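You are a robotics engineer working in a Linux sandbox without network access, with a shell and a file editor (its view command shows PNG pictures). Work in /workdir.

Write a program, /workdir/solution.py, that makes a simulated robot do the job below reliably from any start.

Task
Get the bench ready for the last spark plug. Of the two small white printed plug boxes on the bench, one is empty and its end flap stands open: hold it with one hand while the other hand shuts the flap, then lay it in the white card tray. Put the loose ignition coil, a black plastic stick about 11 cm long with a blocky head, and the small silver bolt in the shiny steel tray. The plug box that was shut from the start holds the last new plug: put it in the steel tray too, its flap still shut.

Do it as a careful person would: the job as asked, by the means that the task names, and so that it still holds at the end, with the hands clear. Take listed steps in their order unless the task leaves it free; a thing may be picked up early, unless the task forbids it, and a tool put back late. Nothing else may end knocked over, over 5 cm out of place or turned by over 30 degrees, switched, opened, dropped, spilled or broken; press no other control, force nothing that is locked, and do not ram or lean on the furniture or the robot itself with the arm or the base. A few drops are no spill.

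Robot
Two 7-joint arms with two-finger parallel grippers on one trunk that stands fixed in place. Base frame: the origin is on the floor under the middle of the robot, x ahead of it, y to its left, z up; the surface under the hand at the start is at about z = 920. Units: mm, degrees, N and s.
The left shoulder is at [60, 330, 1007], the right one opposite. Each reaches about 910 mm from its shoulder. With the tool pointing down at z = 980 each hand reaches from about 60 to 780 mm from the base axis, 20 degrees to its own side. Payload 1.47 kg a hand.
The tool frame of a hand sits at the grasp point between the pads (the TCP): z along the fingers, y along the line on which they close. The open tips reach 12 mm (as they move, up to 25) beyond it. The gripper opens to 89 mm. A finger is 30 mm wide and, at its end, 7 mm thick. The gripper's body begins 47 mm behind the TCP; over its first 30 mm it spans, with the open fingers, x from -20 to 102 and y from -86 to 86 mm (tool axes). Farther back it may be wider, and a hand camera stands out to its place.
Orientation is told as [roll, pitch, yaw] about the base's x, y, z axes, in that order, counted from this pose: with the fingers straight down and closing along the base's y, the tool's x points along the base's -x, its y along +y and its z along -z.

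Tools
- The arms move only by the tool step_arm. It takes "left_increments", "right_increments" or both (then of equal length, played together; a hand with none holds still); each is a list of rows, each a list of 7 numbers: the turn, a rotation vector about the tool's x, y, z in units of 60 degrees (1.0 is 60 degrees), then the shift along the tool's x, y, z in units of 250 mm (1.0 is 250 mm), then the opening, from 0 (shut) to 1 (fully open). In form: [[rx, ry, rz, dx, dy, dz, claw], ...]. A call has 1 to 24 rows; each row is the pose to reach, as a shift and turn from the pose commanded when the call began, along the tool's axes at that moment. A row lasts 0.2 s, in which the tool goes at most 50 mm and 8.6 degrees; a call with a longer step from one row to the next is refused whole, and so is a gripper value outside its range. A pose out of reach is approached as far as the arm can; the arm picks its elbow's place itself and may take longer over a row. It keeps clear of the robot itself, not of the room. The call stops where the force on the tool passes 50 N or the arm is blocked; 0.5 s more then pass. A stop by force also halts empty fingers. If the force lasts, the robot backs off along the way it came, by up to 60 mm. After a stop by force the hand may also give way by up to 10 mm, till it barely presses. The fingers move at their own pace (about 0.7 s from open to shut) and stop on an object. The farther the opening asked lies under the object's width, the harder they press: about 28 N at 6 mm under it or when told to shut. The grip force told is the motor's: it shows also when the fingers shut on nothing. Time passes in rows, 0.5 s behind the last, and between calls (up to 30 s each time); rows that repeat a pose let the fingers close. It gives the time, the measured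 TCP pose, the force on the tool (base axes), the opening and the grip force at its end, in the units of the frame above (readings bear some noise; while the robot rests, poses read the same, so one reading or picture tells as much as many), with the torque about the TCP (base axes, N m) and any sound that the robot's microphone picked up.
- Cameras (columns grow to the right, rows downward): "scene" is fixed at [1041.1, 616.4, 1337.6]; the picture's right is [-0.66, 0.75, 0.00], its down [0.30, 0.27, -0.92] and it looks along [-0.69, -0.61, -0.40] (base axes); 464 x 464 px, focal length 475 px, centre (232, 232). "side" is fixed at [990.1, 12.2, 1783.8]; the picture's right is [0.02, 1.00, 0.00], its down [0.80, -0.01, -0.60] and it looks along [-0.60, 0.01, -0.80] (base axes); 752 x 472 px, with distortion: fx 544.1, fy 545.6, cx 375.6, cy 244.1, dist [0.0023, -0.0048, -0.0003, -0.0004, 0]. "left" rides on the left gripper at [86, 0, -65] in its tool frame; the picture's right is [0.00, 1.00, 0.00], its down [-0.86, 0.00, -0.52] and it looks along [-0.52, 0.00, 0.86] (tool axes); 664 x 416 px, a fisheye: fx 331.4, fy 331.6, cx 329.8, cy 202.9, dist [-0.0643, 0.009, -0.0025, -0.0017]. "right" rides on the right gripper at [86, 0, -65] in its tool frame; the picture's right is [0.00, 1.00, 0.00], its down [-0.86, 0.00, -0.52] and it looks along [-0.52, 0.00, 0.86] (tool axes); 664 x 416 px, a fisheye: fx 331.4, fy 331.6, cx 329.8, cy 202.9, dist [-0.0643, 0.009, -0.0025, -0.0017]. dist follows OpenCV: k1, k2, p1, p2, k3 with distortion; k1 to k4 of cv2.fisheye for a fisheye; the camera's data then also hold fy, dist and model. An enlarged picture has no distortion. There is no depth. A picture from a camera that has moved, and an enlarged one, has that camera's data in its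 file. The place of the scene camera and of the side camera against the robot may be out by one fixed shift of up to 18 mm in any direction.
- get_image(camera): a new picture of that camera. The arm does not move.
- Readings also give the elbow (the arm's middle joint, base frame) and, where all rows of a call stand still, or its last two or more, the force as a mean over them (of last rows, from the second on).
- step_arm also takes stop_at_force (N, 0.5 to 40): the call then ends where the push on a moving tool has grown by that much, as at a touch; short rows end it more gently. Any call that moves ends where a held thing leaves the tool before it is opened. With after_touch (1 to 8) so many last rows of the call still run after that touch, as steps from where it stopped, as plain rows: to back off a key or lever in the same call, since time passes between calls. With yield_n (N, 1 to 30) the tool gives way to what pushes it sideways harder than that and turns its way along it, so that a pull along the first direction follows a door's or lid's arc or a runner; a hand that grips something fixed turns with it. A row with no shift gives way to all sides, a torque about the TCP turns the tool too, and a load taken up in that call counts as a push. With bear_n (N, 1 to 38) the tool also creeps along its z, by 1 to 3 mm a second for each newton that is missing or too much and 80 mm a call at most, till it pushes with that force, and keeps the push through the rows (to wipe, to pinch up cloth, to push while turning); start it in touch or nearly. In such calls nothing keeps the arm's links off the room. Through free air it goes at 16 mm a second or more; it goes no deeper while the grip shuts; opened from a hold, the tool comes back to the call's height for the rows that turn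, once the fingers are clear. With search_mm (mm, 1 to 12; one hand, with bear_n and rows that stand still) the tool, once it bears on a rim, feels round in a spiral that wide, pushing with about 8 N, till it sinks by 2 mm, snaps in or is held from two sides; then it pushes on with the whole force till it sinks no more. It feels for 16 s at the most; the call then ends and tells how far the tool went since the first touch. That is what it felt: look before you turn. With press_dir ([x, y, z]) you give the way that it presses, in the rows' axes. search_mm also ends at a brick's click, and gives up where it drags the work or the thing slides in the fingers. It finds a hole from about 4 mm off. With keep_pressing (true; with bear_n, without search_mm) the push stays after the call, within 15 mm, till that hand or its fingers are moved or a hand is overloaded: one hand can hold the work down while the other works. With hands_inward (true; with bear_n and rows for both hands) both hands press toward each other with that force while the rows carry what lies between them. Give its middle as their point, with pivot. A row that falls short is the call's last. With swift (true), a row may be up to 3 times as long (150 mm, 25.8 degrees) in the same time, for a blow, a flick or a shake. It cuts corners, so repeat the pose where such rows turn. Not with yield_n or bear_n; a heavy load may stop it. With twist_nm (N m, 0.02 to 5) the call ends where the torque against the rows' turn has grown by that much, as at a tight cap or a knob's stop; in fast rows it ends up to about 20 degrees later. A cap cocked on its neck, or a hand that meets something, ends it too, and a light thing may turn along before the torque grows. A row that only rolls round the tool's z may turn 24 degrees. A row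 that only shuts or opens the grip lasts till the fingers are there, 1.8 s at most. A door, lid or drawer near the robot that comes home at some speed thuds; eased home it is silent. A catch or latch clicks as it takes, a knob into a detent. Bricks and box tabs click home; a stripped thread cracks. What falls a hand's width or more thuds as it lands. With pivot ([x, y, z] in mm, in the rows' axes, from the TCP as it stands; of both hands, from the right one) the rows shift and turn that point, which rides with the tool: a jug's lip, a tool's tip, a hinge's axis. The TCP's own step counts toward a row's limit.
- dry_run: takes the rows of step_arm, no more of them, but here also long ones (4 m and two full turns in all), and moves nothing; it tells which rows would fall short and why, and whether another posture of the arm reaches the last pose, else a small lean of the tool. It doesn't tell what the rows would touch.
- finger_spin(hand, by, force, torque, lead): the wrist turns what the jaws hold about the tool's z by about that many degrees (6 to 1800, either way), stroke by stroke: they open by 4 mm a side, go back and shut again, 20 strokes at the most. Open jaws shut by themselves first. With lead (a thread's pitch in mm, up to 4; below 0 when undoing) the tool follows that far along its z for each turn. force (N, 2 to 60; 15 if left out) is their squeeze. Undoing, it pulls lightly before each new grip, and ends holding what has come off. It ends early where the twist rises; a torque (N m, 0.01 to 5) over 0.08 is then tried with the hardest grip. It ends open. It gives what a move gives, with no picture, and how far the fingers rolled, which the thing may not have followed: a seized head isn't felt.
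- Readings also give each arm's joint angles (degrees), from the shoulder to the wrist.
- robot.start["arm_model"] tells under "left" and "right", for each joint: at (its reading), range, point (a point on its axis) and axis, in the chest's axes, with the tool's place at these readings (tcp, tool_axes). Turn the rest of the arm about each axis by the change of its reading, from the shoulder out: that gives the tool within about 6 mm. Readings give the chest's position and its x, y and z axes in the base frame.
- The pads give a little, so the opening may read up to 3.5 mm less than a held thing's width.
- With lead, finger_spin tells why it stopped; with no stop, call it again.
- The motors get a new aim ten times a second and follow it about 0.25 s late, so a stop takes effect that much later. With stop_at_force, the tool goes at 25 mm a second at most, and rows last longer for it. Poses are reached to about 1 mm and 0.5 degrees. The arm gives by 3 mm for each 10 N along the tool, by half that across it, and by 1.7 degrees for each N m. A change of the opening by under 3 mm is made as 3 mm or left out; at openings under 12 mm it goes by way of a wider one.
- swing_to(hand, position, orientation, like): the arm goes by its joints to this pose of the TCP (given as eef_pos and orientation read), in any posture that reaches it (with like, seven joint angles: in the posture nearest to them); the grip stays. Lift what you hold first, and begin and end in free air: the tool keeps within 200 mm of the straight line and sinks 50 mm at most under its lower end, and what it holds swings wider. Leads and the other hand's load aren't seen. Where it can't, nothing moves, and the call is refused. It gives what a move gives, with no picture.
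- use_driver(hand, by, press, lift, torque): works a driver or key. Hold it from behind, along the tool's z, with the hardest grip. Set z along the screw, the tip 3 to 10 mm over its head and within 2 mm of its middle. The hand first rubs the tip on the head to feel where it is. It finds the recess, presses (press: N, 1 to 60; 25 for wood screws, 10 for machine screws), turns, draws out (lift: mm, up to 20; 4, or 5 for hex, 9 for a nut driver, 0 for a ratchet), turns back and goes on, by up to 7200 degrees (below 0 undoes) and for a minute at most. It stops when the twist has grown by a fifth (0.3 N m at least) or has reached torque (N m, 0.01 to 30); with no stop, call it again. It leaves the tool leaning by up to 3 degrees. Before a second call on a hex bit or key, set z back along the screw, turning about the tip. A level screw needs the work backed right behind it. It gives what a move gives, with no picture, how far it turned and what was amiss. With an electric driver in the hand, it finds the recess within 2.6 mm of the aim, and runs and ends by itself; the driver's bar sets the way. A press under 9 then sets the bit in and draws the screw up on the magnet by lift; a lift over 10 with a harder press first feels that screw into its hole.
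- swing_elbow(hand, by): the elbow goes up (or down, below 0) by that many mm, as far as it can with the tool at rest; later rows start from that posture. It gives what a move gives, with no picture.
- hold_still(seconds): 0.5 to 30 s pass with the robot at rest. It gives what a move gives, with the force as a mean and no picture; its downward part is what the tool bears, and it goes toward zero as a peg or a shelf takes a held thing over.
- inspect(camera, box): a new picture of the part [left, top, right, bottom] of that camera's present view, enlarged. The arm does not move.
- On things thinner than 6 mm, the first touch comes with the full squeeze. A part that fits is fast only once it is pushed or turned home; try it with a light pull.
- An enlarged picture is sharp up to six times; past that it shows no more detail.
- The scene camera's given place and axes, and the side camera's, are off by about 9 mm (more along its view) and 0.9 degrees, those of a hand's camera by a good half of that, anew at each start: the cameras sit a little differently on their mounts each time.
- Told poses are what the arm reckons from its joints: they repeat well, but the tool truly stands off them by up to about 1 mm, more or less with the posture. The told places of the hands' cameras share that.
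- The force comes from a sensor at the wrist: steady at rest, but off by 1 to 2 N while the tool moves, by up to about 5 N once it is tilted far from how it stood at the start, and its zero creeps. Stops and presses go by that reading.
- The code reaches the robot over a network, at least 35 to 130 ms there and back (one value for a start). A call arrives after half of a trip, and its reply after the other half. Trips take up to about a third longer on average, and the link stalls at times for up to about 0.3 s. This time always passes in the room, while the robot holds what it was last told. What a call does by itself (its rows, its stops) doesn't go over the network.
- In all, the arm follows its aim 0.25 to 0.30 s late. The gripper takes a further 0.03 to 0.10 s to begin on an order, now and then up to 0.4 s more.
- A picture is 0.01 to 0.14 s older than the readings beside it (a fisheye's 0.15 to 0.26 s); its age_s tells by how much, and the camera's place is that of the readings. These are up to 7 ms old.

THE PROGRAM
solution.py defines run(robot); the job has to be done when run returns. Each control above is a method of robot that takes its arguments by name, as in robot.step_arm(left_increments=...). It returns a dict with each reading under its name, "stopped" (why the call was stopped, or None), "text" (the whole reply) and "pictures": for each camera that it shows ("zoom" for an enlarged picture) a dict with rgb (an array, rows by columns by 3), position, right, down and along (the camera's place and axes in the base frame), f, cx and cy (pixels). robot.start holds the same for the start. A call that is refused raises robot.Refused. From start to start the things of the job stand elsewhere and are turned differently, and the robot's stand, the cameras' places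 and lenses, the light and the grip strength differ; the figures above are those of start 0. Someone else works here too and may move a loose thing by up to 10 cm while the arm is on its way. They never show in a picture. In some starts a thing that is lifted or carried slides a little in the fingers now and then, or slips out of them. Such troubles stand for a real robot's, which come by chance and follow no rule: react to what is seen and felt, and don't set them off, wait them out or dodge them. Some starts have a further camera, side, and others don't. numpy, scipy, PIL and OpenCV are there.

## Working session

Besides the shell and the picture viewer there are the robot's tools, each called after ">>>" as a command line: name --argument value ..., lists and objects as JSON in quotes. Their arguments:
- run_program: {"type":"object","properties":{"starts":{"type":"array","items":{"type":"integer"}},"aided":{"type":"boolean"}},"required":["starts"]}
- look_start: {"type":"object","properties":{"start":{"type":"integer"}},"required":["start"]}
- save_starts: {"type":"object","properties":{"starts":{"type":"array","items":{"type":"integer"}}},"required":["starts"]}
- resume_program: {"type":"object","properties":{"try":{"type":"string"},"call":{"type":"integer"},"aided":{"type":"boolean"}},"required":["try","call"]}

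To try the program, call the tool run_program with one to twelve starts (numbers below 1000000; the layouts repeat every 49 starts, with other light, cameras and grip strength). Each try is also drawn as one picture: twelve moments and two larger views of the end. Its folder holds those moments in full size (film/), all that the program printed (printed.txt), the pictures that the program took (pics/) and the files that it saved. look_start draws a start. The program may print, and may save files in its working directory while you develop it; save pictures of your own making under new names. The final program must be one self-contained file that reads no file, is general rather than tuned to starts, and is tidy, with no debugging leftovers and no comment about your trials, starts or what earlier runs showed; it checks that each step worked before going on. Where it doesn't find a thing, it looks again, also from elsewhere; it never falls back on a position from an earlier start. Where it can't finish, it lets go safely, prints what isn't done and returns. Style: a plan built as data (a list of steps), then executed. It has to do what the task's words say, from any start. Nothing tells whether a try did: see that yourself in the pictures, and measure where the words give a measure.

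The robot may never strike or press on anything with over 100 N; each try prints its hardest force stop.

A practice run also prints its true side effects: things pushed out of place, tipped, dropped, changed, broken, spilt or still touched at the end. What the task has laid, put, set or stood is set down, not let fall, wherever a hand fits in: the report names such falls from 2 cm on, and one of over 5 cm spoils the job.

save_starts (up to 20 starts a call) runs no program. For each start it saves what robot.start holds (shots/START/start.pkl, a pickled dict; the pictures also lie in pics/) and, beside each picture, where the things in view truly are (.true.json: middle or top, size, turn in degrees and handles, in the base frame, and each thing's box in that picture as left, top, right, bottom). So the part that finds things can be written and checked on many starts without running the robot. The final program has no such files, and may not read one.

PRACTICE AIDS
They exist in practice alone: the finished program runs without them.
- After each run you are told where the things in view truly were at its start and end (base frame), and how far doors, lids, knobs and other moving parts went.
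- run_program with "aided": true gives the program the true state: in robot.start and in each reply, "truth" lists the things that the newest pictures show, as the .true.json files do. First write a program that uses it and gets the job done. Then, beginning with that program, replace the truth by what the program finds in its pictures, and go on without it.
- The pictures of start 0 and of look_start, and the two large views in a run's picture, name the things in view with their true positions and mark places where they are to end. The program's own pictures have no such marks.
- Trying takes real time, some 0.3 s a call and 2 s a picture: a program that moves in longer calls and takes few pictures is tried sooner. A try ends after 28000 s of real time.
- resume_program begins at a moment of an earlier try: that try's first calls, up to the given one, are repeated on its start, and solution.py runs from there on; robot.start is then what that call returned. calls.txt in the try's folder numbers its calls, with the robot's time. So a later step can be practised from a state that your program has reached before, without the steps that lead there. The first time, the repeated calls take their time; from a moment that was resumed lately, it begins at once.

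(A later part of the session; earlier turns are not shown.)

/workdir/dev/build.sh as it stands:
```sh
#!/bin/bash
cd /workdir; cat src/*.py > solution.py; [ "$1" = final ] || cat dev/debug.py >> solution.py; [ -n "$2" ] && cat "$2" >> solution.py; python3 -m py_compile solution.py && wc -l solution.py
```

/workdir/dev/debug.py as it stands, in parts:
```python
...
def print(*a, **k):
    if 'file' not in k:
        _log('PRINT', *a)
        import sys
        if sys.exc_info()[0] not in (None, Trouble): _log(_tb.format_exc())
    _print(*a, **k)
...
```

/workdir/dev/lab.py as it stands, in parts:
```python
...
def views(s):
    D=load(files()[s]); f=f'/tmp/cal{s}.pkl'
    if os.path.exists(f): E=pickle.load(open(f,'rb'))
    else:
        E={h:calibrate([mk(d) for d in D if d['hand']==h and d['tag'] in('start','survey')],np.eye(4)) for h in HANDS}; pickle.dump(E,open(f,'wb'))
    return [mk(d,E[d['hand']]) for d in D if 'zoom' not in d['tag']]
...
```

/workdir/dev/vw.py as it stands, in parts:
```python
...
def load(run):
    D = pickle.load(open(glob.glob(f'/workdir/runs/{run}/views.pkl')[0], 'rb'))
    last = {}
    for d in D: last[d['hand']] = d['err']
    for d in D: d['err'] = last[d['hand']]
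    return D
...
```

>>> run_program --starts '[140,147,148]' --aided true

```text
start 140: the program ran to its end; ended at 306 s after 10 calls; force stops 0; side effects: none; picture: runs/023_start140/film.png
truly, at the start (base frame, mm): number 1 plug box middle [663.0, -412.0, 932.0], turned -71.0 degrees; end flap middle [682.0, -469.0, 953.0], turned to 130.0 degrees (shut 0.0, open 170.0); white card tray middle [334.0, -147.0, 935.0], turned 94.0 degrees; coil bolt middle [305.0, 103.0, 925.0], turned -90.0 degrees; steel parts tray middle [435.0, 239.0, 932.0], turned -32.0 degrees; ignition coil middle [707.0, 289.0, 932.0], turned -82.0 degrees; number 3 plug box middle [650.0, -200.0, 932.0], turned -90.0 degrees; cardboard plug sleeve middle [473.0, -130.0, 927.0], turned -80.0 degrees; cardboard plug sleeve middle [514.0, -204.0, 927.0], turned -150.0 degrees
truly, at the end (base frame, mm): number 1 plug box middle [663.0, -412.0, 932.0], turned -71.0 degrees; end flap middle [682.0, -469.0, 953.0], turned to 130.0 degrees (shut 0.0, open 170.0); white card tray middle [334.0, -147.0, 935.0], turned 94.0 degrees; coil bolt middle [305.0, 103.0, 925.0], turned -90.0 degrees; steel parts tray middle [435.0, 239.0, 932.0], turned -32.0 degrees; ignition coil middle [707.0, 289.0, 932.0], turned -82.0 degrees; number 3 plug box middle [650.0, -200.0, 932.0], turned -90.0 degrees; cardboard plug sleeve middle [473.0, -130.0, 927.0], turned -80.0 degrees; cardboard plug sleeve middle [514.0, -204.0, 927.0], turned -150.0 degrees
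truly, parts that move: end flap turns from 0 (shut) to 170 (open) degrees: 130 at the start, 130 to 130 on the way, 130 at the end

start 147: the program ran to its end; ended at 306 s after 10 calls; force stops 0; side effects: none; picture: runs/023_start147/film.png
truly, at the start (base frame, mm): number 1 plug box middle [427.0, -310.0, 932.0], turned -158.0 degrees; end flap middle [371.0, -332.0, 953.0], turned to 130.0 degrees (shut 0.0, open 170.0); white card tray middle [324.0, -133.0, 935.0], turned 76.0 degrees; coil bolt middle [305.0, 154.0, 925.0], turned -90.0 degrees; steel parts tray middle [281.0, 301.0, 932.0], turned 0.0 degrees; ignition coil middle [707.0, 339.0, 932.0], turned -82.0 degrees; number 3 plug box middle [650.0, -150.0, 932.0], turned -90.0 degrees; cardboard plug sleeve middle [473.0, -80.0, 927.0], turned -80.0 degrees; cardboard plug sleeve middle [514.0, -154.0, 927.0], turned -150.0 degrees; old number 1 spark plug middle [646.0, 166.0, 927.0], turned 113.0 degrees; old number 2 spark plug middle [660.0, 111.0, 927.0], turned 96.0 degrees; blue rag middle [545.0, -535.0, 926.0], its own corners [[473.0, -677.0, 923.0], [478.0, -676.0, 929.0], [480.0, -395.0, 929.0], [476.0, -396.0, 923.0]], 53% lying open; end flap middle [650.0, -200.0, 932.0], turned to 0.0 degrees (shut 0.0, open 170.0)
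truly, at the end (base frame, mm): number 1 plug box middle [427.0, -310.0, 932.0], turned -158.0 degrees; end flap middle [371.0, -332.0, 953.0], turned to 130.0 degrees (shut 0.0, open 170.0); white card tray middle [324.0, -133.0, 935.0], turned 76.0 degrees; coil bolt middle [305.0, 154.0, 925.0], turned -90.0 degrees; steel parts tray middle [281.0, 301.0, 932.0], turned 0.0 degrees; ignition coil middle [707.0, 339.0, 932.0], turned -82.0 degrees; number 3 plug box middle [650.0, -150.0, 932.0], turned -90.0 degrees; cardboard plug sleeve middle [473.0, -80.0, 927.0], turned -80.0 degrees; cardboard plug sleeve middle [514.0, -154.0, 927.0], turned -150.0 degrees; old number 1 spark plug middle [646.0, 166.0, 927.0], turned 113.0 degrees; old number 2 spark plug middle [660.0, 111.0, 927.0], turned 96.0 degrees; blue rag middle [545.0, -535.0, 926.0], its own corners [[473.0, -677.0, 923.0], [478.0, -676.0, 929.0], [480.0, -395.0, 929.0], [476.0, -396.0, 923.0]], 53% lying open; end flap middle [650.0, -200.0, 932.0], turned to 0.0 degrees (shut 0.0, open 170.0)
truly, parts that move: end flap turns from 0 (shut) to 170 (open) degrees: 130 at the start, 130 to 130 on the way, 130 at the end; end flap turns from 0 (shut) to 170 (open) degrees: 0 at the start, 0 to 0 on the way, 0 at the end

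start 148: the program ran to its end; ended at 306 s after 10 calls; force stops 0; side effects: none; picture: runs/023_start148/film.png
truly, at the start (base frame, mm): number 1 plug box middle [592.0, -349.0, 932.0], turned 129.0 degrees; end flap middle [554.0, -302.0, 953.0], turned to 130.0 degrees (shut 0.0, open 170.0); white card tray middle [452.0, -136.0, 935.0], turned -177.0 degrees; coil bolt middle [405.0, 103.0, 925.0], turned -90.0 degrees; steel parts tray middle [544.0, 73.0, 932.0], turned -141.0 degrees; ignition coil middle [807.0, 289.0, 932.0], turned -82.0 degrees; number 3 plug box middle [750.0, -200.0, 932.0], turned -90.0 degrees; cardboard plug sleeve middle [573.0, -130.0, 927.0], turned -80.0 degrees; cardboard plug sleeve middle [614.0, -204.0, 927.0], turned -150.0 degrees; old number 1 spark plug middle [746.0, 116.0, 927.0], turned 113.0 degrees
truly, at the end (base frame, mm): number 1 plug box middle [592.0, -349.0, 932.0], turned 129.0 degrees; end flap middle [554.0, -302.0, 953.0], turned to 130.0 degrees (shut 0.0, open 170.0); white card tray middle [452.0, -136.0, 935.0], turned -177.0 degrees; coil bolt middle [405.0, 103.0, 925.0], turned -90.0 degrees; steel parts tray middle [544.0, 73.0, 932.0], turned -141.0 degrees; ignition coil middle [807.0, 289.0, 932.0], turned -82.0 degrees; number 3 plug box middle [750.0, -200.0, 932.0], turned -90.0 degrees; cardboard plug sleeve middle [573.0, -130.0, 927.0], turned -80.0 degrees; cardboard plug sleeve middle [614.0, -204.0, 927.0], turned -150.0 degrees; old number 1 spark plug middle [746.0, 116.0, 927.0], turned 113.0 degrees
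truly, parts that move: end flap turns from 0 (shut) to 170 (open) degrees: 130 at the start, 130 to 130 on the way, 130 at the end
```

```bash
cd /workdir && dev/build.sh final
```

```text
1805 solution.py
```

```bash
cd /workdir && python3 - <<'E'
import pickle,glob,collections
for run in ('021_start137','019_start123','021_start130'):
    D=pickle.load(open(f'runs/{run}/views.pkl','rb')); T=D[-1]['truth']
    print(run)
    print([k for k in T if 'flap' not in k and ('box' in k or 'bin' in k)])
    for k,t in T.items():
        if 'box' in k: print('  ',k,t['centre'],t.get('yaw'),t.get('tilt'))
    print([ (t['now'],t['pivot']) for k,t in T.items() if 'flap' in k])
E
ls runs/022_start147 runs/022_start147/pics | head -30; cat runs/022_start147/calls.txt | head -20
```

```text
021_start137
['number 1 plug box', 'number 3 plug box']
   number 1 plug box [311.0, 7.0, 936.0] -95.0 0
   number 3 plug box [544.0, 339.0, 936.0] -55.0 0
[(130.0, [646.0, -256.0, 945.0]), (0.0, [700.0, -151.0, 945.0]), (130.0, [646.0, -256.0, 988.0]), (130.0, [450.0, 8.0, 1052.0]), (14.5, [450.0, 9.0, 1050.0]), (-0.0, [451.0, 7.0, 1049.0]), (-0.0, [288.0, -35.0, 1033.0]), (-0.0, [306.0, -42.0, 1024.0]), (-0.0, [308.0, -42.0, 955.0]), (-0.0, [307.0, -43.0, 950.0]), (0.0, [307.0, -43.0, 949.0]), (0.0, [729.0, -141.0, 945.0]), (0.0, [731.0, -139.0, 945.0]), (0.0, [721.0, -126.0, 988.0]), (0.0, [571.0, 296.0, 1024.0]), (0.0, [571.0, 297.0, 1025.0]), (0.0, [572.0, 297.0, 956.0]), (0.0, [573.0, 297.0, 949.0])]
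019_start123
['number 1 plug box', 'number 3 plug box']
   number 1 plug box [394.0, -200.0, 936.0] 108.0 0
   number 3 plug box [440.0, 328.0, 936.0] -56.0 0
[(130.0, [530.0, -369.0, 945.0]), (0.0, [650.0, -201.0, 945.0]), (130.0, [531.0, -370.0, 947.0]), (130.0, [531.0, -377.0, 992.0]), (0.1, [468.0, 71.0, 1017.0]), (-0.0, [469.0, 68.0, 1015.0]), (0.0, [379.0, -153.0, 991.0]), (0.0, [379.0, -152.0, 949.0]), (0.0, [649.0, -201.0, 945.0]), (0.0, [648.0, -174.0, 990.0]), (-0.0, [469.0, 287.0, 989.0]), (-0.0, [470.0, 286.0, 989.0]), (-0.0, [468.0, 287.0, 952.0]), (0.0, [468.0, 286.0, 949.0])]
021_start130
['number 1 plug box', 'number 3 plug box']
   number 1 plug box [338.0, -56.0, 936.0] -173.0 0
   number 3 plug box [585.0, 280.0, 936.0] -105.0 0
[(130.0, [746.0, -418.0, 945.0]), (0.0, [700.0, -251.0, 945.0]), (130.0, [739.0, -419.0, 988.0]), (130.0, [599.0, -369.0, 1025.0]), (130.0, [600.0, -369.0, 957.0]), (130.0, [600.0, -369.0, 945.0]), (130.0, [599.0, -369.0, 988.0]), (0.1, [469.0, 51.0, 1049.0]), (130.0, [470.0, 50.0, 1049.0]), (130.0, [470.0, 51.0, 1049.0]), (-0.0, [470.0, 48.0, 1048.0]), (-0.0, [470.0, 49.0, 1048.0]), (0.0, [290.0, -61.0, 1025.0]), (0.0, [287.0, -62.0, 957.0]), (0.0, [288.0, -62.0, 950.0]), (0.0, [288.0, -62.0, 949.0]), (0.0, [698.0, -251.0, 945.0]), (0.0, [697.0, -251.0, 945.0]), (0.0, [695.0, -251.0, 945.0]), (0.0, [694.0, -251.0, 945.0]), (0.0, [696.0, -252.0, 945.0]), (0.0, [697.0, -252.0, 945.0]), (0.0, [693.0, -252.0, 946.0]), (0.0, [694.0, -252.0, 945.0]), (0.0, [692.0, -252.0, 945.0]), (0.0, [691.0, -252.0, 945.0]), (0.0, [690.0, -252.0, 945.0]), (0.0, [693.0, -253.0, 945.0]), (0.0, [693.0, -252.0, 945.0]), (0.0, [693.0, -252.0, 988.0]), (0.0, [500.0, -23.0, 1026.0]), (0.0, [502.0, -23.0, 956.0]), (0.0, [502.0, -22.0, 945.0]), (0.0, [495.0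, -38.0, 945.0]), (0.0, [495.0, -42.0, 945.0]), (0.0, [494.0, -43.0, 987.0]), (0.0, [571.0, 231.0, 1024.0]), (0.0, [571.0, 230.0, 1024.0]), (0.0, [572.0, 231.0, 956.0]), (0.0, [572.0, 231.0, 949.0])]
runs/022_start147:
calls.txt
film
film.png
log.txt
pics
printed.txt
solution.py
views.pkl

runs/022_start147/pics:
000_left.json
000_left.png
000_right.json
000_right.png
000_scene.json
000_scene.png
000_side.json
000_side.png
005_left.json
005_left.png
008_left.json
008_left.png
012_left.json
012_left.png
016_left.json
016_left.png
020_left.json
020_left.png
025_right.json
1 4.0 s swing_to
2 9.4 s swing_to
3 10.4 s hold_still
4 10.5 s get_image
5 12.8 s swing_to
6 13.8 s hold_still
7 13.9 s get_image
8 16.4 s swing_to
9 17.5 s hold_still
10 17.5 s get_image
11 21.0 s swing_to
12 22.1 s hold_still
13 22.1 s get_image
14 27.0 s swing_to
15 28.0 s hold_still
16 28.1 s get_image
17 31.3 s swing_to
18 34.0 s swing_to
19 35.1 s hold_still
20 35.1 s get_image
```

```bash
cd /workdir && cp solution.py /tmp/final_022.py && cp -r src /tmp/src_022 && dev/build.sh && for s in 140 141 142 145 146 147 148; do echo "== $s"; dev/L 022_start$s | grep -B2 -A4 "PRINT Trying" | grep -v "=====" | cut -c1-170; done
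```

```text
1882 solution.py
== 140
[ 76 164.2] spot coil NOT SEEN  [[]]  0.2s
[ 81 171.7] spot coil M0.56  e0.73 m0.43 in0.66 ar0.18 seen1.00 (728,336,932.0 h108)  [[0.56, 0.3, -0.13]]  0.4s
[ 81 171.7] PRINT Trying to put the coil in the steel tray: the coil is no longer where it was.
[ 81 171.7] grasp coil left along 3 flip 180 lean 0 roll 0 skew 0 open 30 crowd 39.7 onward 0.2 1.0s
[ 84 176.6] spot coil M0.78* e0.72 m0.67 in0.91 ar0.12 seen1.00 (727.5,337.6,932.0 h109)  [[0.78, 0.34, -0.04]]  0.4s
[ 84 176.6] grasp coil left along 3 flip 180 lean 0 roll 0 skew 0 open 37 crowd 0.0 onward 0.2 0.1s
--
[135 260.6] spot steel tray M0.78* e0.82 m0.00 in1.00 ar0.23 seen0.58 (434.8,238.6,920.0 h147)  [[0.77, -0.19]] ['coil', 'bolt'] 0.2s
[135 260.6] set_down full box tool (423.2,270.9,957.2 h-33 pitch30 roll0) thing (433.5,264.3,936.0 h-33)
[137 266.8] PRINT Trying to put the full box in the steel tray: the full box met something on its way down.
[137 266.8] ASIDE full box
[137 266.8] set_down full box tool (441.1,363.3,953.7 h-30 pitch30 roll0) thing (451.7,357.1,932.5 h-30)
[146 282.7] spot full box M0.78* e0.79 m0.57 in0.93 ar0.29 seen1.00 (453.9,355.3,932.5 h-30)  [[0.78, 0.11, 0.04]]  0.5s
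== 141
[ 72 154.3] grasp coil left along 3 flip 0 lean 0 roll -16 skew 0 open 37 crowd 0.0 onward 0.4 0.1s
[ 75 157.2] spot coil M0.67* e0.72 m0.18 in0.87 ar0.04 seen1.00 (799.2,386.2,932.0 h99)  [[0.68, 0.03, -0.2]]  0.4s
[ 79 164.1] PRINT Trying to put the coil in the steel tray: the coil is not between the fingers.
[ 83 167.8] spot coil M0.79* e0.70 m0.70 in0.85 ar0.01 seen1.00 (798.1,386.7,932.0 h98)  [[0.79, -0.18]]  0.3s
[ 83 167.8] grasp coil left along 3 flip 0 lean 0 roll -16 skew 0 open 37 crowd 0.0 onward 0.4 0.1s
[ 85 169.7] spot coil M0.79* e0.70 m0.71 in0.85 ar0.01 seen1.00 (798.1,386.7,932.0 h98)  [[0.79, -0.17]]  0.3s
== 142
[133 253] grasp full box left along 0 flip 0 lean 30 roll 16 skew 0 open 41 crowd 0.0 onward 1.0 0.4s
[136 256.4] spot full box M0.91* e0.79 m0.63 in0.97 ar0.04 seen1.00 (748.9,-100,932.5 h-90)  [[0.91, -0.08, -0.13]]  0.3s
[140 265] PRINT Trying to put the full box in the steel tray: the full box is not between the fingers.
[144 268.9] spot full box M0.92* e0.72 m0.81 in1.00 ar0.02 seen1.00 (740.5,-74,932.5 h-84)  [[0.92, 0.06, -0.08]]  0.3s
[144 268.9] grasp full box left along 0 flip 0 lean 30 roll 0 skew 40 open 74 crowd 23.9 onward 1.0 1.6s
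[147 274] spot full box M0.96* e0.81 m0.77 in0.98 ar0.08 seen1.00 (740.5,-74.2,932.5 h-84)  [[0.96, 0.14, 0.08]]  0.3s
== 145
[ 70 148.2] grasp coil left along 3 flip 0 lean 0 roll -8 skew 0 open 37 crowd 0.0 onward 0.4 0.1s
[ 73 151.3] spot coil M0.64* e0.68 m0.15 in0.90 ar0.05 seen1.00 (749.1,336.3,932.0 h99)  [[0.64, 0.35, 0.01]]  0.4s
[ 78 159.8] PRINT Trying to put the coil in the steel tray: the coil is not between the fingers.
[ 82 163.6] spot coil M0.66* e0.64 m0.68 in0.88 ar0.17 seen0.85 (768.5,393.6,932.0 h112)  [[0.66, 0.26]]  0.3s
[ 82 163.6] grasp coil left along 16 flip 180 lean 30 roll -8 skew 0 open 30 crowd 27.0 onward 0.7 0.8s
[ 85 170.4] spot coil M0.66* e0.64 m0.53 in0.84 ar0.07 seen1.00 (767.7,393.8,932.0 h110)  [[0.66, 0.4, -0.01]]  0.4s
== 146
[133 255.6] grasp full box left along -20 flip 0 lean 30 roll 24 skew 0 open 41 crowd 0.0 onward 1.1 2.1s
[137 262.9] spot full box M1.00* e0.83 m0.92 in0.92 ar0.06 seen1.00 (648.5,-150.8,932.5 h-90)  [[1, 0.05, -0.12]]  0.3s
[141 269.8] PRINT Trying to put the full box in the steel tray: the fingers hold something wider than the full box.
[145 274] spot full box M0.95* e0.78 m0.83 in0.95 ar0.05 seen1.00 (647.5,-151.3,932.5 h-90)  [[0.95, 0.02, -0.06]]  0.4s
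[145 274] grasp full box left along -30 flip 0 lean 20 roll 16 skew 0 open 41 crowd 5.9 onward 2.1 2.2s
[148 279.1] spot full box M0.91* e0.80 m0.77 in0.97 ar0.16 seen1.00 (647.7,-151.3,932.5 h-90)  [[0.91, -0.04, -0.36]]  0.3s
== 147
[ 93 195.3] grasp bolt left along -4 flip 0 lean 0 roll 0 skew 0 open 28 crowd 0.0 onward 1.7 0.2s
[ 96 198.3] spot bolt M0.70* e0.77 m0.00 in0.94 ar0.03 seen1.00 (304.9,152.8,924.5 h34)  [[0.7, -0.05]]  0.3s
[100 205.4] PRINT Trying to put the bolt in the steel tray: the bolt is not between the fingers.
[104 209.1] spot bolt M0.62* e0.64 m0.00 in0.99 ar0.01 seen1.00 (294.9,147.5,924.5 h-156)  [[0.62, 0.03]]  0.3s
[104 209.1] grasp bolt left along -4 flip 180 lean 0 roll 0 skew 0 open 28 crowd 0.0 onward 2.0 0.1s
[106 210.8] spot bolt M0.63* e0.64 m0.00 in1.00 ar0.01 seen1.00 (294.7,147.4,924.5 h-156)  [[0.63, 0.03]]  0.3s
== 148
[ 70 146.3] grasp coil left along 3 flip 180 lean 0 roll -16 skew 0 open 37 crowd 0.0 onward 0.7 0.3s
[ 73 149.9] spot coil M0.61* e0.69 m0.00 in0.99 ar0.12 seen0.73 (766.9,360.6,932.0 h93)  [[0.61, 0.16]]  0.4s
[ 73 149.9] PRINT Trying to put the coil in the steel tray: the coil is no longer where it was.
[ 74 151.6] grasp coil left along 10 flip 180 lean 0 roll -8 skew 0 open 37 crowd 0.0 onward 0.7 0.3s
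[ 78 155.7] spot coil M0.81* e0.72 m0.65 in0.91 ar0.04 seen1.00 (767.9,352.3,932.0 h95)  [[0.81, 0.01]]  0.3s
[ 78 155.7] grasp coil left along 3 flip 180 lean 0 roll -8 skew 0 open 37 crowd 0.0 onward 0.6 0.1s
```

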